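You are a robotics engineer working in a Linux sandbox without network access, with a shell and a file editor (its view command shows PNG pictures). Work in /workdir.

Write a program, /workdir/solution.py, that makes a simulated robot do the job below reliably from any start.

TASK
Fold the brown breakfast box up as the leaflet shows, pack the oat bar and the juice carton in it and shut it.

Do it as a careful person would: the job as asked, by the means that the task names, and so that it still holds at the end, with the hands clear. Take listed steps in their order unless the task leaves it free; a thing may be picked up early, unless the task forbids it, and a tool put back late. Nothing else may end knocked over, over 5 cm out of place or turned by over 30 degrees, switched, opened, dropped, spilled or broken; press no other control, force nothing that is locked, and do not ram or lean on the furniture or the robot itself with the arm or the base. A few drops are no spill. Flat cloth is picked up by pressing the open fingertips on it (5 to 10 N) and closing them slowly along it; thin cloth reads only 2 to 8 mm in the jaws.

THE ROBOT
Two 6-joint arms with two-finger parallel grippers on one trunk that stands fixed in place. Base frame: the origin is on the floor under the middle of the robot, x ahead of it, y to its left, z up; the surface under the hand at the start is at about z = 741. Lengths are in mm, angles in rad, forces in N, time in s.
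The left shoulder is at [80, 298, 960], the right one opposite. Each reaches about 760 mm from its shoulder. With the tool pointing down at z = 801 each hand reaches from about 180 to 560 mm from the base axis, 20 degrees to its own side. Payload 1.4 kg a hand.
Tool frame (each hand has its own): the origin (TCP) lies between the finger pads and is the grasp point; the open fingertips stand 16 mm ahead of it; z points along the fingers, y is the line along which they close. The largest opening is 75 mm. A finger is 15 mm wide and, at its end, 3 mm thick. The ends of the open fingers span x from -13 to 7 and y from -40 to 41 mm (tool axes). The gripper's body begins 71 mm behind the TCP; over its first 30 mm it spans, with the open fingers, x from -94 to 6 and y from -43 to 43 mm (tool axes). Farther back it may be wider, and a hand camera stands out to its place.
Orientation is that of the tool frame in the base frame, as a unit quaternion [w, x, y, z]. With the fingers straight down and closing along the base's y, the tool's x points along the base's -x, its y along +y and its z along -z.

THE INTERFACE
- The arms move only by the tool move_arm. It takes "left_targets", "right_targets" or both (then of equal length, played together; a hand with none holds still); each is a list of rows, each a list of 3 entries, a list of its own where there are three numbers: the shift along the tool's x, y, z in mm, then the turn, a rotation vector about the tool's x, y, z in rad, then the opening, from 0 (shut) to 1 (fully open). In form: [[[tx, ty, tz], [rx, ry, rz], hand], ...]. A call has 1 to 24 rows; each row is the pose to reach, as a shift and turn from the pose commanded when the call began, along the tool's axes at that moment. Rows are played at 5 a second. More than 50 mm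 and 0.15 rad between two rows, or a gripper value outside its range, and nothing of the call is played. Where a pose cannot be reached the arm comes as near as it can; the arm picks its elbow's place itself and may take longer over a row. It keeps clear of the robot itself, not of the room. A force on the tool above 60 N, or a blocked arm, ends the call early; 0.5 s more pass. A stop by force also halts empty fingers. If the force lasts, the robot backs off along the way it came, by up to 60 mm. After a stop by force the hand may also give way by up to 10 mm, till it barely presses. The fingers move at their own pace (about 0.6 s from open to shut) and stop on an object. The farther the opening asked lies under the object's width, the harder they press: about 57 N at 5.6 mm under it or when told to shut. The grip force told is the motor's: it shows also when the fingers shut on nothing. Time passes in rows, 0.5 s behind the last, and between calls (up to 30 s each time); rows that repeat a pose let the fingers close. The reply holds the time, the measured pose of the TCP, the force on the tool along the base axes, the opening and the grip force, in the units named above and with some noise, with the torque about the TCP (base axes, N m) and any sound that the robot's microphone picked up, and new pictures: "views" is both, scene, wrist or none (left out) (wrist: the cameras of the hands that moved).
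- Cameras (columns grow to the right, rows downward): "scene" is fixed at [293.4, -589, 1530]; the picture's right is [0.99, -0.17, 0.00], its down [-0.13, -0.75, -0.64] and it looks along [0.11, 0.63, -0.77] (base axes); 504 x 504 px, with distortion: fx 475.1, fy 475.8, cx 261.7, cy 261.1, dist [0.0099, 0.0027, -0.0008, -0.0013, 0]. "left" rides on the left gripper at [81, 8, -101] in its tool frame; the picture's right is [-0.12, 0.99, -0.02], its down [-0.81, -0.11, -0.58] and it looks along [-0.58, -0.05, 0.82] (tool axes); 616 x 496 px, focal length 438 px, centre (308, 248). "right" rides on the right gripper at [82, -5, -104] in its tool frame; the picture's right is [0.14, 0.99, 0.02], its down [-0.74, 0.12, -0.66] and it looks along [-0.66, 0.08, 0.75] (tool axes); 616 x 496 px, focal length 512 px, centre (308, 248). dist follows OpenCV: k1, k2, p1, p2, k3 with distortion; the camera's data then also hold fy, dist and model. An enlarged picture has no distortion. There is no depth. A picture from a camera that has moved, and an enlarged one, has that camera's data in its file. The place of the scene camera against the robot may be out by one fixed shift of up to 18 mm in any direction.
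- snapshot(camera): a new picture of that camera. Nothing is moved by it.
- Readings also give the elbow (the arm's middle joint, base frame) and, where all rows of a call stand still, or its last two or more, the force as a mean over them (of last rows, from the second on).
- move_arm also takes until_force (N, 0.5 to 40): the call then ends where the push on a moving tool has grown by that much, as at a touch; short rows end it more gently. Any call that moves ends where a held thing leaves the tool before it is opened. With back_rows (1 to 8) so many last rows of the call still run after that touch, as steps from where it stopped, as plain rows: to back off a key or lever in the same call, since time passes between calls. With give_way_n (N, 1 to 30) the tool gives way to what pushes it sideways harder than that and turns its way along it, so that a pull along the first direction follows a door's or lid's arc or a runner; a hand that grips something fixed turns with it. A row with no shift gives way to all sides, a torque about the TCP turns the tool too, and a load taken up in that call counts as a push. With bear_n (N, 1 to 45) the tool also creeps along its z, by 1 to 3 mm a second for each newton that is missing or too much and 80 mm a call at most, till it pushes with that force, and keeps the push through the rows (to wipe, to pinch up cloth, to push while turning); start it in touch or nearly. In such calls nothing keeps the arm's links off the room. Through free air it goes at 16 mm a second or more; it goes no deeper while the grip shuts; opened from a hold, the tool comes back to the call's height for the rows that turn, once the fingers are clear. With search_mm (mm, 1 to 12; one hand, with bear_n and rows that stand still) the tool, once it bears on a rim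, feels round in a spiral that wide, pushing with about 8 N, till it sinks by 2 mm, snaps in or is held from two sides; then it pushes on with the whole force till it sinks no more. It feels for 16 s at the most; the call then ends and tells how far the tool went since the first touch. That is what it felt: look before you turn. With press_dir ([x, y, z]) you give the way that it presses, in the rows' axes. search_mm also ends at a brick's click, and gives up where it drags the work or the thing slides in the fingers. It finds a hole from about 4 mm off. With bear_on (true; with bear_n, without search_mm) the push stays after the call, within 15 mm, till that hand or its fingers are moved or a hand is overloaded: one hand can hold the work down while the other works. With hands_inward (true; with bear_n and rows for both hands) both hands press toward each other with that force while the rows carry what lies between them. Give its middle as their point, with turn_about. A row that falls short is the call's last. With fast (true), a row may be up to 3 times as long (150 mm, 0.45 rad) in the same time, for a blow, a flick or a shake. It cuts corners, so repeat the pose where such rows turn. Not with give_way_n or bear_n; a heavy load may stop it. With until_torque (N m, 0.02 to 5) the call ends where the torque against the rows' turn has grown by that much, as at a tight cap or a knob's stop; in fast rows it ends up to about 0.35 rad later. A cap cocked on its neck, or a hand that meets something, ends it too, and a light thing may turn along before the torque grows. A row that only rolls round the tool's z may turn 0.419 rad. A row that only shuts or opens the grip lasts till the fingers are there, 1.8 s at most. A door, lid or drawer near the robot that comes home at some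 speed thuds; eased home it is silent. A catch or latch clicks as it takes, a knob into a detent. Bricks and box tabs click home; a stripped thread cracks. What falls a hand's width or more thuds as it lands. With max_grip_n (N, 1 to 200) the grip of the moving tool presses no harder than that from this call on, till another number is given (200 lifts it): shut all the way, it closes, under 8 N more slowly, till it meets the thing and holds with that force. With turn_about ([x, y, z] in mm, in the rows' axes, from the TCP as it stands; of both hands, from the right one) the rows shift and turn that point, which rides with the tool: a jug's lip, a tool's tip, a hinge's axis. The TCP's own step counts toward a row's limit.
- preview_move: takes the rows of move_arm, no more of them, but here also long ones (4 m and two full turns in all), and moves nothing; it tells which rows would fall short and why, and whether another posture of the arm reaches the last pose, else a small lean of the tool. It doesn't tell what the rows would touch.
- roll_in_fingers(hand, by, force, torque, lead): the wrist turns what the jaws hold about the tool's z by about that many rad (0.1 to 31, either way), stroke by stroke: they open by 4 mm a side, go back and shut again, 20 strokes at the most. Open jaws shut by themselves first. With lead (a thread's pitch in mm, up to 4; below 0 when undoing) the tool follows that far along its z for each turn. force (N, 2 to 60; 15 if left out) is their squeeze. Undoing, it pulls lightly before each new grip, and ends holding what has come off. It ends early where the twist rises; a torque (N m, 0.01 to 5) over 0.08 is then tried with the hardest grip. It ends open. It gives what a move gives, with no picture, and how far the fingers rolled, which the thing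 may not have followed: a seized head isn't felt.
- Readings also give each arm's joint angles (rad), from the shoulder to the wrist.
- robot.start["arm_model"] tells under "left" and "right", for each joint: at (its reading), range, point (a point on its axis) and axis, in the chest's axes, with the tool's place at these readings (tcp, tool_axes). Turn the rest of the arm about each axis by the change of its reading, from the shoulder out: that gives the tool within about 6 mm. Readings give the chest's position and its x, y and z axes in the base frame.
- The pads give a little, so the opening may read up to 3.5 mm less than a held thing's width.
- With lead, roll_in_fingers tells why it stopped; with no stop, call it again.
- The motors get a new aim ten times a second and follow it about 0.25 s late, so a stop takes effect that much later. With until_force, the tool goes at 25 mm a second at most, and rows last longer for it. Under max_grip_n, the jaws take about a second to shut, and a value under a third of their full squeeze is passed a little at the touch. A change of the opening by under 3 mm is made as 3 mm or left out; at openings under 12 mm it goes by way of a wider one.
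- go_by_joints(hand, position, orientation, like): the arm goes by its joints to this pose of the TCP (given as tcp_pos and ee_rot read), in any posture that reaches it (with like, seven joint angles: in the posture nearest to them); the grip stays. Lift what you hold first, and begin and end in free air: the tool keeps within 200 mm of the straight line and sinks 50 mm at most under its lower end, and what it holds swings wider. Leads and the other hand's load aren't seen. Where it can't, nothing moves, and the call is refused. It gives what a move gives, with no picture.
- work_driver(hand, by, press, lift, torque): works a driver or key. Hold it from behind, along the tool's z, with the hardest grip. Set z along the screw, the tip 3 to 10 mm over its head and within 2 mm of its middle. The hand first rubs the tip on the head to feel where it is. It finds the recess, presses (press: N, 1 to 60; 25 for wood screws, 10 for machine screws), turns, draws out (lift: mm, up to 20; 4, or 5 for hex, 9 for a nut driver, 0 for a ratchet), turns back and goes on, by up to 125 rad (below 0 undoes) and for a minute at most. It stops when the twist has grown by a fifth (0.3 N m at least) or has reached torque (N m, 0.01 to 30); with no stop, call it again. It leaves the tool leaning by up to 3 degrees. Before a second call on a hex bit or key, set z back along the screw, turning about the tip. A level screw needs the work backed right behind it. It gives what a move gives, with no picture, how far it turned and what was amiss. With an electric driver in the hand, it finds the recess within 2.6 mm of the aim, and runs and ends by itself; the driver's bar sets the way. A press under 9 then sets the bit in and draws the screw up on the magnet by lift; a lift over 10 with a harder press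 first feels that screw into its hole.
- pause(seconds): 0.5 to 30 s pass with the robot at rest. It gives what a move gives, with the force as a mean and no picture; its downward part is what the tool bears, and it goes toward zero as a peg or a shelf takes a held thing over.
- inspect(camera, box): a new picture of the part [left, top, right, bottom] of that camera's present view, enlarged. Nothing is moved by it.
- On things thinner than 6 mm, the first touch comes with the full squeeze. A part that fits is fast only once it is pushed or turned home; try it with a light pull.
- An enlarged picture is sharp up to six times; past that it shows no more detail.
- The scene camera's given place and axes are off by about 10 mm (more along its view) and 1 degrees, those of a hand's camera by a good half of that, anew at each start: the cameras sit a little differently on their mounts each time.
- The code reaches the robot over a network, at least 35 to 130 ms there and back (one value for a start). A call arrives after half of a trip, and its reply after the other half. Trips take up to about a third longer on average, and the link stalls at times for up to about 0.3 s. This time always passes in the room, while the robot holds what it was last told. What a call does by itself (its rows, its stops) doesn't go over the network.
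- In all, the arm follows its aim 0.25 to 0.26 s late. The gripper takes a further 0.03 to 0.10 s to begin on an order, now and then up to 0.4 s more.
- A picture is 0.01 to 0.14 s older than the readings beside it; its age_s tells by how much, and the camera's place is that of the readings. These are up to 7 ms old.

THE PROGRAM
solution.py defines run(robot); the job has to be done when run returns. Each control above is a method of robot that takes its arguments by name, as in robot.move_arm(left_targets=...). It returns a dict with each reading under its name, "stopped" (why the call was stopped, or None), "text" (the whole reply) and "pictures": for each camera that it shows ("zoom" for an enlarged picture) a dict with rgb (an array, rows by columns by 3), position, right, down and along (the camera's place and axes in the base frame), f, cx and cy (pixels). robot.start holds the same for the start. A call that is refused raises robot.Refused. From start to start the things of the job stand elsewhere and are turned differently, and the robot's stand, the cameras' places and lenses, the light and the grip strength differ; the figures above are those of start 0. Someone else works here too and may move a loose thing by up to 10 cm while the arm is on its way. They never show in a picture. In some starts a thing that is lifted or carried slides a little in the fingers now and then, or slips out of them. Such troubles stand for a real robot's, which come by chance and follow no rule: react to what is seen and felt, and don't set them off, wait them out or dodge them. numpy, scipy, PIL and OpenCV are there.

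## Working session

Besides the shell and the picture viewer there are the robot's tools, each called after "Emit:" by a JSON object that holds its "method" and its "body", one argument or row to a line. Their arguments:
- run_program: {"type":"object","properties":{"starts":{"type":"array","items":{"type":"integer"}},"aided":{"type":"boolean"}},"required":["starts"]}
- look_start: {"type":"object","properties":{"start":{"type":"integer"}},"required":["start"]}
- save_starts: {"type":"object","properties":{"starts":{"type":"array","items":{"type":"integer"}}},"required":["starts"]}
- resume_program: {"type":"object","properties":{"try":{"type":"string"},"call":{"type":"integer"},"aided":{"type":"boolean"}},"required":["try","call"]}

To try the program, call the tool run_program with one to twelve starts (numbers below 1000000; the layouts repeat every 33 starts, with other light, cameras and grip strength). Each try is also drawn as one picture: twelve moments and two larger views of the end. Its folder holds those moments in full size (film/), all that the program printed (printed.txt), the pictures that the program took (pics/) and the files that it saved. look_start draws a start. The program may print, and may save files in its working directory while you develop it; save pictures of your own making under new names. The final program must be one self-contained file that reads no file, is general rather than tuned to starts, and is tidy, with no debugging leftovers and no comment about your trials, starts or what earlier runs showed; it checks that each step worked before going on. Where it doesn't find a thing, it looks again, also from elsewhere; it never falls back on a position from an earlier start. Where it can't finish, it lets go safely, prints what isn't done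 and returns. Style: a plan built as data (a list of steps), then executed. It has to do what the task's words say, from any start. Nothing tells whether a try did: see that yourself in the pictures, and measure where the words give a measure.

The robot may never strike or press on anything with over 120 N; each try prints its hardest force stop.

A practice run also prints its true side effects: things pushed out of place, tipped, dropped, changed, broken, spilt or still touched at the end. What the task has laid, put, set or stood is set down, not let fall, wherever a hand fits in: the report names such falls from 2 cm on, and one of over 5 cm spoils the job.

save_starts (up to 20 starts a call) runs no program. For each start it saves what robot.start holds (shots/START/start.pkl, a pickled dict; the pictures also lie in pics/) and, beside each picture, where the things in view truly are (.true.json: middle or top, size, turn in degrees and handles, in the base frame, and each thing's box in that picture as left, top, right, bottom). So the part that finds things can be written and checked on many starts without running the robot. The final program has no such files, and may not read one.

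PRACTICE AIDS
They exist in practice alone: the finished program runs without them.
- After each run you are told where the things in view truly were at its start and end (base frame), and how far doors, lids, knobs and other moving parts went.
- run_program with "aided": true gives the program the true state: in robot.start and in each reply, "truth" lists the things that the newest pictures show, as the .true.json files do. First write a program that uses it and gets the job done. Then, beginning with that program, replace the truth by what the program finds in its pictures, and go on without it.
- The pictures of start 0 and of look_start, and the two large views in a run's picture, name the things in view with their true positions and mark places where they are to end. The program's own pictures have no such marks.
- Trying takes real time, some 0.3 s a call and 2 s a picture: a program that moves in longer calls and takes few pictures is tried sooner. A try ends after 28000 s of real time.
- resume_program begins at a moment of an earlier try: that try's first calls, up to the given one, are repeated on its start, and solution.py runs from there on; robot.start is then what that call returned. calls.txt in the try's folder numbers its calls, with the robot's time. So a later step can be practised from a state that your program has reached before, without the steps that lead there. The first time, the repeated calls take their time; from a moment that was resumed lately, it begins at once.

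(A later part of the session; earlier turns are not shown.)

```bash
cd /workdir && cat src/c_arm.py
```

```text
# ---------------------------------------------------------------------------------- the arms

FULL = 75.
TIP = shift(0.5, 0, 14)
TOOL = shift(-44, 0, -166.3) @ DOWN
LOWEST = np.array([-2.583, -1.536, .035, -1.536, .035, -2.059])
HIGHEST = np.array([3.019, 2.059, 3.054, 1.536, 3.107, 2.059])
STIFFNESS = np.array([80, 80, 80, 10, 10, 10.])               # N m per rad
FRICTION = np.array([6, 7.6, 6.8, 20, 19, 20]) / 1e3          # rad that a moving joint trails
LOAD_FRICTION = np.array([0, 2.15, 2.15, 10, 12, 0]) / 1e3    # the same, per N m of load
FLEX = np.array([1, 1.2, 0, 6, 6, 6]) / 1e3                   # rad per N m that the motor doesn't read
PLAY = np.array([2.8, 2.8, 2.8, 6.5, 6.5, 6.5]) / 1e3         # rad of backlash to either side
MASSES = [(1, (0, 0, 132), 1.5), (2, (122, 0, 50), 1.), (3, (0, 0, -50), .5), (4, (0, 0, -35), .4),
          (5, (0, 0, -75), .7)]
TRUNK = Block(shift(58, 0, 830), np.array([100, 360, 45]))

# Balls that cover an arm: link, x, y, z, radius, and which way the ball moves as the jaws open.
BALLS = np.array(
    [(1, 0, 0, z, 44, 0) for z in (130, 200, 264)]
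    + [(2, x, 0, 60, r, 0) for x, r in ((30, 36), (80, 35), (125, 35), (165, 35), (205, 42), (248, 48))]
    + [(3, 44, 0, -36, 37, 0), (3, 71, 0, -76, 38, 0), (4, 5, 0, 0, 37, 0)]
    + [(6, -43, 0, -145, 33, 0), (6, -44, 0, -110, 32, 0)]
    + [(6, x, y, -86, 15, 0) for x in (-82, -45, -8) for y in (-30, 30)]
    + [(6, x, 0, z, r, 0) for x, z, r in ((25, -108, 9), (45, -110, 8), (65, -114, 8), (90, -118, 17))]
    + [(6, x, y * jaw, z, r, jaw) for jaw in (-1, 1) for x, y, z, r in
       ((0, 1, 9, 5), (-3, 2, -5, 6), (-10, 4, -22, 10), (-3, 10, -52, 12), (-40, 8, -50, 12), (-82, 12, -65, 10))],
    float)


class Arm:
    """Kinematics of one arm, its calibration, and what it was last told."""

    def __init__(self, side, reply):
        self.side, self.name = side, NAMES[side]
        self.shoulder = np.array([60, -300 * side, 960.])
        self.joints = [(shift(*self.shoulder), 2, side, 0), (shift(20), 1, 1, 0), (shift(z=264), 1, 1, np.pi / 2),
                       (shift(245, 0, 60), 1, 1, np.pi / 2), (shift(z=-74), 0, -side, np.pi / 2),
                       (np.eye(4), 2, -side, 0)]
        self.set_errors(np.zeros(23))
        self.friction, self.sag = np.ones(6), np.zeros(6)
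        self.read(reply)
        self.command, self.wanted = self.q.copy(), self.q.copy()
        self.motion, self.trim, self.wrench = np.zeros(6), np.zeros(6), np.zeros(6)
        self.goal, self.opening = self.tip(), FULL
        self.in_step = False

    def set_errors(self, errors):
        """Takes the errors of the shoulder's place, the camera's mount, the joints' zeros, flex and play."""
        self.errors = errors
        self.base = shift(*errors[3:6]) @ about(self.shoulder, turn((errors[:3] + (0, -16, 0)) / 1e3))
        self.mount = shift(*errors[9:12]) @ turn(errors[6:9] / 1e3)
        self.zeros = errors[12:18] / 1e3
        self.flex = FLEX + np.r_[0, errors[[18, 19, 20, 20, 20]]] / 1e3
        self.play = PLAY + np.repeat(errors[21:], 3) / 1e3

    def read(self, reply):
        pose = shift(*reply[f"{self.name}_tcp_pos"])
        pose[:3, :3] = Rotation.from_quat(np.roll(reply[f"{self.name}_ee_rot"], -1)).as_matrix()
        q = self.inverse(pose)
        self.q = np.delete(reply[f"{self.name}_joint angles"], 2) if q is None else q
        self.width = reply[f"{self.name}_opening"]

    def frames(self, q):
        """The poses of the six links and the tool, for one set of joint angles or many."""
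        pose, frames = np.eye(4), []
        for (offset, axis, sign, zero), angle in zip(self.joints, np.transpose(q)):
            pose = pose @ offset @ spin(axis, sign * (angle - zero))
            frames.append(pose)
        return np.stack(frames + [pose @ TOOL], -3)

    def tool(self, q):
        return self.frames(q)[-1]

    def inverse(self, tool):
        wrist = tool @ inv(TOOL)
        x, y, z = wrist[:3, 3] - self.shoulder
        bearing = np.arctan2(y, x)
        rest = spin(2, -bearing) @ wrist
        pitch, roll = np.arctan2(rest[0, 2], rest[2, 2]), np.arctan2(rest[1, 0], rest[1, 1])
        out, up = np.hypot(x, y) - 20 + 74 * np.sin(pitch), z + 74 * np.cos(pitch)
        upper, fore = 264, np.hypot(245, 60)
        bend = (out ** 2 + up ** 2 - upper ** 2 - fore ** 2) / (2 * upper * fore)
        if abs(bend) > 1:
            return None
        lift = np.arctan2(out, up) - np.arctan2(fore * np.sqrt(1 - bend ** 2), upper + fore * bend)
        elbow = np.arccos(bend) + np.arctan2(60, 245)
        return np.array([self.side * bearing, lift, elbow, pitch + np.pi - lift - elbow,
                         np.pi / 2 + self.side * np.arcsin(np.clip(rest[1, 2], -1, 1)), -self.side * roll])

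    def statics(self, q):
        """The torques of gravity on the joints, and the Jacobian (m, rad) of the fingertips."""
        frames = self.frames(q)
        axes = np.array([sign * frame[:3, axis] for (_, axis, sign, _), frame in zip(self.joints, frames)])
        origins, gravity = frames[:6, :3, 3], np.zeros(6)
        for link, centre, mass in MASSES:
            lever = apply(frames[link], centre) - origins
            gravity[:link + 1] += (9.81e-3 * mass * (lever[:, 0] * axes[:, 1] - lever[:, 1] * axes[:, 0]))[:link + 1]
        return gravity, np.hstack([np.cross(axes, (frames[6] @ TIP)[:3, 3] - origins) / 1e3, axes]).T

    def true_joints(self, q, motion=0, wrench=np.zeros(6)):
        gravity, jacobian = self.statics(q)
        load = gravity - jacobian.T @ wrench
        return q + self.zeros + self.flex * load + self.play * np.clip(load / .25 - motion, -1, 1)

    def tip(self):
        """Where the middle between the fingertips truly is."""
        return self.base @ self.tool(self.true_joints(self.q, self.motion, self.wrench)) @ TIP

    def solve(self, tip):
        """The joint readings that put the fingertips at a pose, or None if it is out of reach."""
        q = self.inverse(inv(self.base) @ tip @ inv(TIP))
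        if q is None:
            return None
        q = 2 * q - self.true_joints(q)
        return q if min((q - LOWEST).min(), (HIGHEST - q).min()) > .05 else None

    def order(self, q, wrench):
        """The command that brings the soft joints to q while the hand exerts a wrench."""
        self.motion = np.clip(self.motion + (q - self.wanted) / .002, -1, 1)
        self.wanted, self.wrench = q, wrench
        gravity, jacobian = self.statics(q)
        torque = jacobian.T @ wrench
        lead = self.motion * self.friction * (FRICTION + LOAD_FRICTION * abs(gravity - torque))
        lead += self.true_joints(q) - self.true_joints(q, self.motion, wrench)
        return np.clip(q + lead + (torque - self.sag * gravity) / STIFFNESS + self.trim, LOWEST + .03, HIGHEST - .03)

    def learn_lag(self, views):
        """Learns each joint's friction and sag from how far it lagged its command in some views."""
        lags = np.array([view.command - view.q for view in views])
        gravity = np.array([self.statics(view.q)[0] for view in views])
        rubs = np.array([view.motion for view in views]) * (FRICTION + LOAD_FRICTION * abs(gravity))
        for joint, noise in enumerate(FRICTION / 3):
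            causes = np.c_[rubs[:, joint], -gravity[:, joint] / STIFFNESS[joint]] / noise
            rows, values = np.vstack([causes, np.diag([3, 25])]), np.r_[lags[:, joint] / noise, 3, 0]
            self.friction[joint], self.sag[joint] = np.linalg.lstsq(rows, values, rcond=None)[0]

    def balls(self, q, opening):
        local = np.c_[BALLS[:, 1:4], np.ones(len(BALLS))]
        local[:, 1] += BALLS[:, 5] * opening / 2
        frames = self.base @ self.frames(q + self.zeros)
        return np.einsum("...kij,kj->...ki", frames[..., BALLS[:, 0].astype(int), :3, :], local)


class Router:
    """Finds a way through free air for one arm, by its joints."""

    def __init__(self, arm, other, blocks, opening):
        self.arm, self.opening = arm, opening
        self.other = other.balls(other.q, other.opening)
        self.to_block = inv(np.array([block.pose for block in [TRUNK] + blocks]))[:, :3]
        self.half = np.array([block.half for block in [TRUNK] + blocks])

    def gaps(self, q):
        """For each posture, the gap to each block and to the other arm."""
        balls, radii = self.arm.balls(q, self.opening), BALLS[:, 4]
        local = np.einsum("bij,nkj->nkbi", self.to_block[..., :3], balls[:, 6:]) + self.to_block[..., 3]
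        blocks = (norm(np.maximum(abs(local) - self.half, 0), axis=-1) - radii[6:, None]).min(1)
        other = (norm(balls[:, :, None] - self.other, axis=-1) - radii[:, None] - radii).min((1, 2))
        return np.c_[blocks, other]

    def length(self, start, end):
        return norm(self.arm.balls(start, 0) - self.arm.balls(end, 0), axis=-1).max(-1)

    def route(self, start, end):
        """The postures to pass, ending with `end`. Near its ends the way may be as tight as they are."""
        ends = np.array([start, end])
        at_ends = self.gaps(ends) - 2

        def free(first, second, margin):
            q = np.linspace(first, second, int(self.length(first, second) / 14) + 3)
            allowed = [gap + .25 * self.length(q, posture)[:, None] for posture, gap in zip(ends, at_ends)]
            return (self.gaps(q) >= np.minimum(np.minimum(*allowed), margin)).all()

        if free(start, end, 22):
            return [end]
        random = np.random.default_rng(0)
        spread = random.normal(size=(240, 6)) * (.4, .4, .4, .5, .5, .5) * random.uniform(.15, 1, (240, 1))
        vias = np.clip(start + random.uniform(-.3, 1.3, (240, 1)).clip(0, 1) * (end - start) + spread,
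                       LOWEST + (1, .6, .45, .5, .25, .15), HIGHEST - (1, .3, .4, .1, .25, .15))
        vias = vias[self.gaps(vias).min(1) > 22]
        vias = vias[np.argsort(self.length(vias, start) + self.length(vias, end))][:60]
        for margin in (22, 10):
            after, before = [], []
            for via in vias:
                from_start, to_end = free(start, via, margin), free(via, end, margin)
                if from_start and to_end:
                    return [via, end]
                after += [via] * int(from_start)
                before += [via] * int(to_end)
            for first, second in itertools.product(after[:8], before[:8]):
                if free(first, second, margin):
                    return [first, second, end]
        raise Trouble(f"the {self.arm.name} arm finds no free way")


# A waypoint: the fingertips' pose, the opening, and the force and moment (N m) to exert there.
# A pose or an opening that is left out stays as it is.
At = namedtuple("At", "pose opening force moment", defaults=(None, None, (0, 0, 0), (0, 0, 0)))


class Rig:
    """Moves the arms along true poses, making up for their soft joints."""

    def __init__(self, robot):
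        self.robot = robot
        self.arms = {side: Arm(side, robot.start) for side in NAMES}
        self.clicks = 0

    def call(self, control, **arguments):
        try:
            reply = getattr(self.robot, control)(**arguments)
        except self.robot.Refused as refusal:
            raise Trouble(f"{control} was refused: {refusal}") from refusal
        if "left_tcp_pos" in reply:
            for arm in self.arms.values():
                arm.read(reply)
        self.clicks += sum(line.count("click") for line in reply["text"].splitlines() if line.startswith("heard"))
        return reply

    def play(self, rows, **options):
        """Sends {arm: [(joint command, opening), ...]} to the robot."""
        for first in range(0, max(map(len, rows.values())), 24):
            targets = {}
            for arm, steps in rows.items():
                start = inv(arm.tool(arm.command))
                moves = [(start @ arm.tool(q), opening) for q, opening in steps[first:first + 24]]
                targets[f"{arm.name}_targets"] = [[move[:3, 3].tolist(), rotvec(move).tolist(), opening / FULL]
                                                  for move, opening in moves]
            reply = self.call("move_arm", **targets, **options)
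            for arm, steps in rows.items():
                arm.command = steps[first:first + 24][-1][0]
            if reply["stopped"]:
                for arm in rows:
                    arm.command, arm.wanted, arm.goal = arm.q.copy(), arm.q.copy(), arm.tip()
                    arm.wrench, arm.in_step = np.zeros(6), False
                raise Trouble(f"a move was stopped: {reply['stopped']}")

    @staticmethod
    def extend(rows, commands):
        """Adds one command for each arm to the rows, in as many rows as the robot needs for it."""
        last = {arm: rows[arm][-1][0] if rows[arm] else arm.command for arm in rows}
        steps = np.array([apart(arm.tool(last[arm]), arm.tool(commands[arm])) for arm in rows])
        count = int((steps / (46, 8)).max()) + 1
        for arm in rows:
            rows[arm] += [(q, arm.opening) for q in np.linspace(last[arm], commands[arm], count + 1)[1:]]

    def move(self, paths, frame=np.eye(4), speed=150, dwell=0, **options):
        """Takes arms together along straight lines through their waypoints, given in a frame."""
        rows = {arm: [] for arm in paths}
        for index in range(max(map(len, paths.values()))):
            legs, seconds = {}, 0
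            for arm, path in paths.items():
                point = path[min(index, len(path) - 1)]
                point = point if isinstance(point, At) else At(point)
                goal = arm.goal if point.pose is None else frame @ point.pose
                wrench = np.r_[frame[:3, :3] @ point.force, frame[:3, :3] @ point.moment]
                arm.opening = arm.opening if point.opening is None else float(point.opening)
                legs[arm] = arm.goal, goal, arm.wrench, wrench
                distance, angle = apart(arm.goal, goal)
                seconds = max(seconds, distance / speed, angle / 35, norm((wrench - arm.wrench)[:3]) / 20)
            for share in np.linspace(0, 1, max(1, int(np.ceil(5 * seconds - .01))) + 1)[1:]:
                commands = {}
                for arm, (start, goal, before, after) in legs.items():
                    arm.goal = blend(start, goal, share)
                    q = arm.solve(arm.goal)
                    if q is None:
                        raise Trouble(f"the {arm.name} arm cannot reach {arm.goal[:3, 3].round()}")
                    commands[arm] = arm.order(q, before + share * (after - before))
                self.extend(rows, commands)
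        self.play({arm: steps + steps[-1:] * dwell for arm, steps in rows.items()}, **options)

    def resume_step(self, arm):
        """Gives an arm in free air an absolute command, so that the relative ones add up again."""
        tool = arm.tool(arm.command)
        self.call("go_by_joints", hand=arm.name, position=tool[:3, 3].tolist(),
                  orientation=np.roll(Rotation.from_matrix(tool[:3, :3]).as_quat(), 1).tolist(),
                  like=np.insert(arm.command, 2, 0).tolist())
        arm.in_step = True

    def travel(self, arm, tip, blocks, opening=None):
        """Takes an arm through free air to a pose, round the blocks and the other arm."""
        end = arm.solve(tip)
        if end is None:
            raise Trouble(f"the {arm.name} arm cannot reach {tip[:3, 3].round()}")
        opening = arm.opening if opening is None else float(opening)
        router = Router(arm, self.arms[-arm.side], blocks, max(opening, arm.opening))
        route = router.route(arm.wanted, end)
        if not arm.in_step:
            self.resume_step(arm)
        rows, arm.opening, arm.goal, arm.trim = {arm: []}, opening, tip, np.zeros(6)
        for via in route:
            start = arm.wanted
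            count = int(max(router.length(start, via) / 26, norm(via - start) / .1)) + 3
            for share in (1 - cos(np.linspace(0, 180, count)[1:])) / 2:
                self.extend(rows, {arm: arm.order(start + share * (via - start), np.zeros(6))})
        self.play({arm: rows[arm] + rows[arm][-1:]})

    def settle(self, arm):
        """Works off what a hand still lacks of its goal."""
        for _ in range(2):
            error = arm.true_joints(arm.wanted) - arm.true_joints(arm.q, arm.motion, arm.wrench)
            if apart(arm.tip(), arm.goal)[0] < .8:
                return
            off = abs(error) > np.array([1, 1, 1, 2, 2, 6]) * 1.2e-3
            onward = np.sign(error) * arm.motion > .9
            arm.motion = np.where(off, np.sign(error), arm.motion)
            fresh = np.where(onward, arm.command + error, arm.order(arm.wanted, arm.wrench))
            rows = {arm: []}
            self.extend(rows, {arm: np.where(off, fresh, arm.command)})
            self.play({arm: rows[arm] + rows[arm][-1:]})
```

```bash
cd /workdir && cat src/d_see.py src/e_items.py
```

```text
# ------------------------------------------------------------------------------------ seeing

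CARD_WARMTH = .42  # log(red / blue) of the card against the grey table
# Cross-sections of a finger and of the gripper's body: z, least x, thickness.
FINGER_SECTIONS = [(17, -6, 3.5), (-1, -10, 7), (-21, -23, 14), (-51, -66, 26), (-71, -94, 28)]


def camera_pose(picture):
    pose = shift(*picture["position"])
    pose[:3, :3] = Rotation.from_matrix(np.transpose([picture[k] for k in ("right", "down", "along")])).as_matrix()
    return pose


def sample(image, pixels):
    pixels = pixels.astype("f")
    return cv2.remap(image, pixels[..., 0], pixels[..., 1], cv2.INTER_LINEAR, borderValue=np.nan)


class Camera:
    """A hand's camera: its place on the tool, and the colour that it gives to grey things."""

    def __init__(self, arm, picture):
        self.arm, self.white = arm, np.ones(3, "f")
        self.on_tool = inv(arm.tool(arm.q)) @ camera_pose(picture)

    def pose(self, view):
        arm = self.arm
        return arm.base @ arm.tool(arm.true_joints(view.q, view.motion, view.wrench)) @ self.on_tool @ arm.mount

    def tip_to_see(self, point, orientation, distance):
        """The fingertips' pose that shows a point just above the fingers."""
        camera = orientation @ inv(TIP) @ self.on_tool
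        return shift(*(point - apply(camera, unit(np.array([0, -.2, 1])) * distance))) @ orientation

    def learn_white(self, views):
        """Takes the table's colour for grey, or the fingers' where the table is burnt out."""
        table = np.vstack([view.raw[::4, ::4][~view.hidden[::4, ::4]] for view in views])
        warmth = np.log(table[:, 0] / table[:, 2])
        table = table[abs(warmth - np.percentile(warmth, 20)) < .08]
        if np.mean(table.max(1) > 250) > .8:
            table = np.vstack([view.raw[view.hidden][::16] for view in views])
        self.white = np.median(table[table.max(1) <= 250], 0)


class View:
    """One picture of a hand's camera, with the pixels marked that the robot itself hides."""

    def __init__(self, camera, picture, other):
        arm = camera.arm
        q = arm.inverse(camera_pose(picture) @ inv(camera.on_tool))
        self.camera, self.q = camera, arm.q if q is None else q
        self.command, self.motion, self.wrench = arm.command, arm.motion, arm.wrench
        self.pose = camera.pose(self)
        self.focal, self.centre = picture["f"], np.array([picture["cx"], picture["cy"]]) - .5
        self.raw = cv2.GaussianBlur(picture["rgb"].astype("f"), (0, 0), .7) + 1
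        hidden = np.zeros(self.raw.shape[:2], "uint8")
        tool = self.pose @ inv(camera.on_tool @ arm.mount)
        hulls = [list(itertools.product((-94, 12), (-60, 60), (-68, -85)))]
        for jaw, pair in itertools.product((1, -1), zip(FINGER_SECTIONS, FINGER_SECTIONS[1:])):
            hulls.append([(x, jaw * (arm.width / 2 + y), z) for z, back, thick in pair
                          for x in (back, 7) for y in (-1, thick)])
        for hull in hulls:
            pixels = self.project(apply(tool, hull))[0].clip(-5000, 5000)
            cv2.fillConvexPoly(hidden, cv2.convexHull(pixels.astype("int32")), 1)
        for pixel, depth, radius in zip(*self.project(other.balls(other.q, other.width)), BALLS[:, 4]):
            if depth > radius and abs(pixel).max() < 2000:
                cv2.circle(hidden, pixel.astype(int), int(1.15 * radius * self.focal / depth), 1, -1)
        self.hidden = cv2.dilate(hidden, np.ones((13, 13))) > 0

    def moved(self, change):
        view = copy.copy(self)
        view.pose = self.pose @ change
        return view

    def project(self, points):
        local = (points - self.pose[:3, 3]) @ self.pose[:3, :3]
        return local[..., :2] / np.maximum(local[..., 2:], 1) * self.focal + self.centre, local[..., 2]

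    def rays(self, pixels):
        return np.c_[(pixels - self.centre) / self.focal, np.ones(len(pixels))] @ self.pose[:3, :3].T

    def on_level(self, pixels, height):
        rays = self.rays(pixels)
        return self.pose[:3, 3] + rays * ((height - self.pose[2, 3]) / np.minimum(rays[:, 2:], -.01))

    def card(self):
        """For each pixel 1 where it shows card, 0 where it doesn't, and NaN where it is hidden."""
        red, green, blue = cv2.split(self.raw / self.camera.white)
        warmth = np.log(red / blue)
        card = (warmth / CARD_WARMTH - .5) * 1.6 + .5
        burnt = (self.raw[..., 0] > 251) * np.minimum((253 - self.raw[..., 2]) / 16, warmth / .07)
        card = np.maximum(card, burnt).clip(0, 1) * (red > .95 * green).astype("f")
        card[self.hidden | (self.raw.max(-1) < 14)] = np.nan
        return card

    def darkness(self):
        """How much darker each pixel is than the ground around it, as on slots and cut edges."""
        grey = cv2.GaussianBlur(self.raw[..., 1], (0, 0), .8)
        dark = 1 - grey / cv2.morphologyEx(grey, cv2.MORPH_CLOSE, np.ones((17, 17)))
        dark[self.hidden] = np.nan
        return dark


def blank_map():
    """The flat blank at two cells a millimetre, each cell holding its panel's number plus one."""
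    cells = np.zeros((1400, 1400), "uint8")
    for number, panel in enumerate(PANELS.values(), 1):
        cv2.fillPoly(cells, [np.round((panel.outline + 350) * 32).astype("int32")], number, shift=4)
    return cells


def rim_samples(step=3.5):
    """Points along all panels' edges: the panel's number, the point, and the outward direction."""
    rows = []
    for number, panel in enumerate(PANELS.values()):
        for start, end in zip(panel.outline, np.roll(panel.outline, -1, 0)):
            count, (x, y) = int(norm(end - start) / step), unit(end - start)
            rows += [(number, *(start + (end - start) * (k + .5) / count), 0, y, -x, 0) for k in range(count)]
    rows = np.array(rows)
    return rows[:, 0].astype(int), rows[:, 1:4], rows[:, 4:]


BLANK = blank_map()
RIM_PANEL, RIM_POINT, RIM_OUTWARD = rim_samples()
SLOT_POINT = np.array([(x, y * s, THICK - .5) for x in (-101.5, 101.5) for s in (-1, 1) for y in range(25, 47, 3)])
MOVES_WITH = np.array([[hangs_on(name, other) for other in CREASES] for name in PANELS])


def ray_lengths(panels, origin, rays):
    """How far each ray runs till it meets each of the panels; infinite where it misses."""
    lengths = np.full((len(rays), len(panels)), np.inf)
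    for column, (name, pose) in enumerate(panels.items()):
        start, way = (origin - pose[:3, 3]) @ pose[:3, :3], rays @ pose[:3, :3] + 1e-12
        outline = PANELS[name].outline
        low, high = (np.r_[outline.min(0), 0] - start) / way, (np.r_[outline.max(0), THICK] - start) / way
        near, far = np.minimum(low, high).T, np.maximum(low, high).T
        enter, leave = np.maximum(np.maximum(*near[:2]), near[2]), np.minimum(np.minimum(*far[:2]), far[2])
        through = np.flatnonzero((enter < leave) & (enter > 0))
        cell = np.round((start + way[through] * (enter + leave)[through, None] / 2 + 350) * 2).astype(int)
        hit = through[BLANK[cell[:, 1], cell[:, 0]] > 0]
        lengths[hit, column] = enter[hit]
    return lengths


def find_flat(views, guess, reach, turns):
    """Lays the blank's shape over the views seen from above. Gives its best pose near a guess."""
    cell, half = 5, 350
    axis = np.arange(-half - reach, half + reach + 1, cell)
    ground = apply(guess, np.dstack([*np.meshgrid(axis, axis), np.full((len(axis),) * 2, THICK)]))
    votes = np.array([sample(view.card(), view.project(ground)[0]) - .5 for view in views])
    votes = np.nansum(votes, 0) / np.maximum(np.isfinite(votes).sum(0), 1)
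    shape = cv2.resize((BLANK > 0).astype("f"), (141, 141), interpolation=cv2.INTER_AREA)
    found = []
    for angle in turns:
        turned = cv2.warpAffine(shape, cv2.getRotationMatrix2D((70, 70), -float(angle), 1), (141, 141))
        _, score, _, place = cv2.minMaxLoc(cv2.matchTemplate(votes.astype("f"), turned, cv2.TM_CCORR))
        found.append((2 * score / shape.sum(), angle, place))
    score, angle, place = max(found)
    return guess @ shift(*(np.array(place) * cell - reach)) @ rz(angle), score


class Fit:
    """Fits the folding box to the card's outline and to the floor's slots in some views.

    `loose` holds how far the box's pose may be off (x, y, z in mm, then turns in degrees), and
    `creases` the same for those creases that may have moved.
    """

    OFFSETS = np.arange(-44., 45)
    VIEW_ERRORS = (.6, .6, .6, .2, .2, .2, .4)  # a camera's shift and turn, and the outline's bias

    def __init__(self, box, views, loose, creases=None, idle=1.):
        self.start, self.views = box, views
        self.cues = [(view.card(), view.darkness()) for view in views]
        spread = np.r_[loose, [(creases or {}).get(name, idle) for name in CREASES], self.VIEW_ERRORS * len(views)]
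        self.change, self.covariance = np.zeros(len(spread)), np.zeros((len(spread),) * 2)
        for share in (1, .7, .45, .3, .18, .1, .05, .02, 0, 0):
            self.step(spread, self.covariance + np.diag(share * spread) ** 2)
        self.box = self.moved_box()

    def moved_box(self):
        angles = {name: self.start.angles[name] + change for name, change in zip(CREASES, self.change[6:])}
        return Box(self.start.pose @ shift(*self.change[:3]) @ turn(np.radians(self.change[3:6])), angles)

    def step(self, spread, doubt):
        box = self.moved_box()
        found = [self.match(box, number, doubt) for number in range(len(self.views))]
        slopes, misses, scales, self.panel = (np.concatenate(column) for column in zip(*found))
        self.agrees = abs(misses) < 2.5 * np.minimum(scales, 1.5)
        seen = np.isfinite(misses)
        slopes, misses, scales, update = slopes[seen], misses[seen], scales[seen], np.zeros(len(spread))
        for tighten in (1.5, .8, .5):
            left = (misses - slopes @ update) / np.maximum(scales * tighten, .7)
            weighted = slopes.T / (1 + left ** 2) / (2.5 * scales) ** 2
            self.covariance = inv(weighted @ slopes + np.diag(spread ** -2))
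            update = self.covariance @ (weighted @ misses - self.change / spread ** 2)
        self.change += update

    @staticmethod
    def landmarks(panels, eye):
        """The points of the box's outline and of its slots, with the direction that they run in."""
        poses = np.array(list(panels.values()))[RIM_PANEL]
        points = np.einsum("nij,nj->ni", poses[:, :3, :3], RIM_POINT) + poses[:, :3, 3]
        outward, up = np.einsum("nij,nj->ni", poses[:, :3, :3], RIM_OUTWARD), poses[:, :3, 2]
        from_above, from_outside = (((eye - points) * axis).sum(1, keepdims=True) > 0 for axis in (up, outward))
        points = np.vstack([points + THICK * up * (from_above != from_outside), apply(panels["floor"], SLOT_POINT)])
        along = np.vstack([np.cross(up, outward) * (2 * from_above - 1), 0 * SLOT_POINT + panels["floor"][:3, 1]])
        return points, along, np.r_[RIM_PANEL, np.zeros(len(SLOT_POINT), int)], np.arange(len(points)) < len(RIM_PANEL)

    def match(self, box, number, doubt):
        """Seeks each landmark across its own direction in one view."""
        view, panels = self.views[number], box.panels()
        own = slice(22 + 7 * number, 29 + 7 * number)
        error = self.change[own]
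        view = view.moved(shift(*error[:3]) @ turn(np.radians(error[3:6])))
        eye = view.pose[:3, 3]
        points, along, panel, rim = self.landmarks(panels, eye)
        pixels, depth = view.project(points)
        across = unit(view.project(points + along)[0] - pixels) @ [[0, 1], [-1, 0]]
        shown = np.flatnonzero((depth > 40) & (abs(pixels - view.centre) < view.centre - 4).all(1))
        beside = ray_lengths(panels, eye, view.rays((pixels + 2 * across * rim[:, None])[shown])).min(1)
        beyond = ray_lengths(panels, eye, view.rays((pixels + 7 * across)[shown])).min(1)
        shown = shown[np.where(rim[shown], np.isinf(np.minimum(beside, beyond)), beside > depth[shown] - 4)]
        points, pixels, depth, across, panel, rim = (v[shown] for v in (points, pixels, depth, across, panel, rim))
        if not len(shown):
            return np.zeros((0, len(doubt))), depth, depth, panel

        pull = np.c_[across * view.focal, -(across * (pixels - view.centre)).sum(1)] / depth[:, None]
        pull = pull @ view.pose[:3, :3].T
        slopes = np.zeros((len(points), len(doubt)))
        slopes[:, :6] = self.pose_slopes(box.pose, points, pull)
        slopes[:, own] = np.c_[-self.pose_slopes(view.pose, points, pull), rim]
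        for column, name in enumerate(CREASES):
            point, axis = crease(name)
            twist = np.cross(points - apply(panels[name], point), pull) @ panels[name][:3, :3] @ axis
            slopes[:, 6 + column] = np.radians(twist) * MOVES_WITH[panel, column]
        scales = np.sqrt((slopes @ doubt * slopes).sum(1) + .5 + (.25 * view.focal / depth) ** 2)

        lines = pixels[:, None] + across[:, None] * (self.OFFSETS + (error[6] - .4) * rim[:, None])[..., None]
        card, dark = (sample(cue, lines) for cue in self.cues[number])
        width = len(self.OFFSETS) - 6
        edge = sum(card[:, 3 - k:][:, :width] - card[:, 3 + k:][:, :width] for k in (1, 2, 3)) / 3
        line = sum(dark[:, k:][:, :width] * weight for k, weight in enumerate((1, 2, 3, 4, 3, 2, 1))) / 9
        answer, offsets = np.where(rim[:, None], edge, line), self.OFFSETS[3:-3]
        clear = np.isfinite(answer[:, width // 2])
        answer = np.nan_to_num(answer, nan=9)
        before, here, after = answer[:, :-2], answer[:, 1:-1], answer[:, 2:]
        reach = abs(offsets[1:-1]) / (2.5 * scales[:, None] + 2)
        merit = ((here >= before) & (here > after) & (here > .4) & (here < 9) & (reach < 1)) * (here - .3 * reach)
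        rows, best = np.arange(len(points)), merit.argmax(1)
        before, here, after = before[rows, best], here[rows, best], after[rows, best]
        misses = offsets[1 + best] + (after - before) / np.maximum(4 * here - 2 * before - 2 * after, 1e-3)
        misses[merit[rows, best] <= 0] = np.nan
        keep = clear | np.isfinite(misses)
        return slopes[keep], misses[keep], scales[keep], panel[keep]

    @staticmethod
    def pose_slopes(pose, points, pull):
        return np.c_[pull @ pose[:3, :3], np.radians(np.cross(points - pose[:3, 3], pull) @ pose[:3, :3])]

    def support(self, name="floor"):
        """The share of the landmarks in sight, on a panel and on all that hang on it, that were found."""
        chosen = np.array([hangs_on(panel, name) for panel in PANELS])[self.panel]
        return self.agrees[chosen].sum() / max(chosen.sum(), 8)

    def doubt(self, name):
        return np.sqrt(np.diag(self.covariance)[6 + CREASES.index(name)])


class Calibration:
    """Finds the arms' errors and the flat blank's place from many views of the blank."""

    SPREAD = np.r_[[6] * 3, 12, 4, 4, [10] * 3, 4, 4, 9, [15] * 3, [45] * 3, .7, 1.2, 3, 1, 2]

    def __init__(self, cameras, guess):
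        self.cameras, self.guess, self.place = cameras, guess, guess
        self.sightings, self.values = [], np.zeros(50)

    def add(self, view):
        """Fits the blank in a view and, if it fits, solves anew."""
        view.pose = view.camera.pose(view)
        rough, _ = find_flat([view], self.place, 50, np.arange(-10, 11, 2))
        fit = max((Fit(Box(pose), [view], (10, 10, 15, 4, 4, 3), idle=.01) for pose in (self.place, rough)),
                  key=lambda fit: fit.agrees.sum())
        if fit.support() > .6 and fit.agrees.sum() > 50:
            weight = np.linalg.cholesky(inv(fit.covariance[:6, :6])).T
            self.sightings.append((view, inv(view.pose) @ fit.box.pose, weight))
            self.solve()
        return fit

    def misfits(self, values):
        self.place = self.guess @ shift(*values[:3]) @ rz(values[3])
        for camera, errors in zip(self.cameras, values[4:].reshape(2, -1)):
            camera.arm.set_errors(errors)
        rows = []
        for view, seen, weight in self.sightings:
            error = inv(self.place) @ view.camera.pose(view) @ seen
            rows.append(weight @ np.r_[error[:3, 3], np.degrees(rotvec(error))])
        return np.array(rows)

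    def solve(self):
        spread = np.r_[100, 100, 30, 20, self.SPREAD, self.SPREAD]
        rows = self.misfits(self.values)
        slopes = np.stack([(self.misfits(self.values + .1 * step) - rows) * 10 for step in np.eye(50)], -1)
        weights = np.ones(len(rows))
        for _ in range(6):
            weighted = slopes * weights[:, None, None]
            update = -np.linalg.solve(np.einsum("nki,nkj->ij", weighted, slopes) + np.diag(spread ** -2.),
                                      np.einsum("nki,nk->i", weighted, rows) + self.values / spread ** 2)
            weights = 1 / (1 + (norm(rows + slopes @ update, axis=1) / 4) ** 4)
        self.values = self.values + update
        self.misfits(self.values)

    def agreeing(self, camera):
        """How many of a camera's sightings the solution explains."""
        if not self.sightings:
            return 0
        misfits = norm(self.misfits(self.values), axis=1)
        return sum(view.camera is camera and misfit < 5 for (view, _, _), misfit in zip(self.sightings, misfits))


def search(box, views, steps):
    """Moves the box and its creases, coarse to fine, till it best covers the card in the views.

    `steps` maps "x", "y", "turn" and crease names to their first step.
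    """
    pixels = np.mgrid[4:616:10, 4:496:10].reshape(2, -1).T
    probes = []
    for view in views:
        vote = view.card()[pixels[:, 1], pixels[:, 0]] - .5
        on_table = (abs(view.on_level(pixels, box.pose[2, 3])[:, :2] - (440, 0)) < (220, 460)).all(1)
        vote = np.where(on_table | (vote < 0), vote, vote / 3)
        probes.append((view.pose[:3, 3], view.rays(pixels[np.isfinite(vote)]), vote[np.isfinite(vote)]))

    def changed(change):
        pose = box.pose @ shift(change.get("x", 0), change.get("y", 0)) @ rz(change.get("turn", 0))
        return Box(pose, {name: angle + change.get(name, 0) for name, angle in box.angles.items()})

    def cover(change):
        panels = changed(change).panels()
        score = sum(vote[np.isfinite(ray_lengths(panels, eye, rays)).any(1)].sum() for eye, rays, vote in probes)
        return score - .2 * sum((value / steps[name]) ** 2 for name, value in change.items())

    best = dict.fromkeys(steps, 0.)
    for scale, count in ((1, 3), (1, 2), (.5, 2), (.5, 1), (.25, 1)):
        for name, step in steps.items():
            best = max(({**best, name: best[name] + k * scale * step} for k in range(-count, count + 1)), key=cover)
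    return changed(best)


class Item:
    """A thing to pack. Its pose is on the table under its middle, with x along its length."""

    CORNERS = np.array(list(itertools.product((-.5, .5), (-.5, .5), (0, 1))))
    WAYS = np.c_[cos(np.arange(0, 360, 10)), sin(np.arange(0, 360, 10))]

    def __init__(self, name, size, weight, grip, colour):
        self.name, self.weight, self.grip, self.colour = name, weight, grip, colour
        self.usual = self.size = np.array(size, float)
        self.pose = None

    def block(self):
        return Block(self.pose @ shift(z=self.size[2] / 2), self.size / 2)

    def spot(self, view, level):
        """The likeliest patch of this thing's colour in a view: its merit, place and outline."""
        balanced = view.raw / view.camera.white
        mask = (self.colour(*cv2.split(np.log(balanced))) & ~view.hidden & (view.raw.max(-1) > 25)).astype("uint8")
        grey = (np.ptp(np.log(balanced), axis=-1) < .17) & (balanced[..., 1] > .5)
        count, labels = cv2.connectedComponents(cv2.dilate(mask, np.ones((25, 25))))
        found = []
        for label in np.flatnonzero(np.bincount(labels[mask > 0], minlength=count) > 150):
            hull = cv2.convexHull(np.argwhere((labels == label) & (mask > 0))[:, ::-1].astype("int32"))[:, 0]
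            ground = view.on_level(hull, level + self.size[2] / 2)
            place, sides, _ = cv2.minAreaRect(ground[:, :2].astype("f"))
            ring = cv2.polylines(np.zeros_like(mask), [hull], True, 1, 30)
            ring = (cv2.fillConvexPoly(ring, hull, 0) > 0) & ~view.hidden
            fill = max(sides) / self.usual[0]
            if 130 < place[0] < 740 and abs(place[1]) < 660 and .3 < fill < 1.9 and grey[ring].mean() > .4:
                found.append((grey[ring].mean() * min(fill, 1), np.array([*place, level]), hull))
        return max(found, key=lambda entry: entry[0], default=None)

    def measure(self, views, level):
        """Fits a brick to the outlines in some views. Gives how well it fits, in mm."""
        spots = [(view, *spot[1:]) for view in views if (spot := self.spot(view, level))]
        if not spots:
            return np.inf
        sights = []
        for view, place, hull in spots:
            edge = cv2.dilate(np.pad(view.hidden[1:-1, 1:-1], 1, constant_values=1).astype("uint8"), np.ones((13, 13)))
            outermost = hull[(hull @ self.WAYS.T).argmax(0)]
            sights.append((view, (outermost * self.WAYS).sum(1), edge[outermost[:, 1], outermost[:, 0]] > 0,
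                           view.project(place)[1] / view.focal))

        def brick(values, shape):
            return shift(*values[:2], level) @ rz(values[2]), shape * (1 + values[[3, 3, 4]] / 100)

        def misfit(values, shape):
            pose, size = brick(values, shape)
            rows = [values[3:] / 2]
            for view, extent, cut, scale in sights:
                over = ((view.project(apply(pose, self.CORNERS * size))[0] @ self.WAYS.T).max(0) - extent) * scale - 1
                rows.append(np.where(over < 0, over, ~cut * over / np.sqrt(1 + abs(over))))
            return np.concatenate(rows)

        fits = [(least_squares(misfit, [*spots[0][1][:2], angle, 0, 0], args=(shape,), max_nfev=20), shape)
                for shape in (self.usual, self.usual[[0, 2, 1]]) for angle in (0, 60, 120)]
        best, shape = min(fits, key=lambda entry: entry[0].cost)
        self.pose, self.size = brick(best.x, shape)
        whole = sum(np.mean(~cut) for _, _, cut, _ in sights)
        return np.sqrt(np.mean(best.fun ** 2)) if whole > .85 else 9.


def breakfast():
    return {"oat bar": Item("oat bar", (111, 38, 18), .4, 6, lambda r, g, b: (g - r > .17) & (g - b > .08)),
            "juice carton": Item("juice carton", (82.5, 48, 31), 1.3, 10,
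                                 lambda r, g, b: (r - b > .7) & (r - g > .3) & (r > -1))}
```

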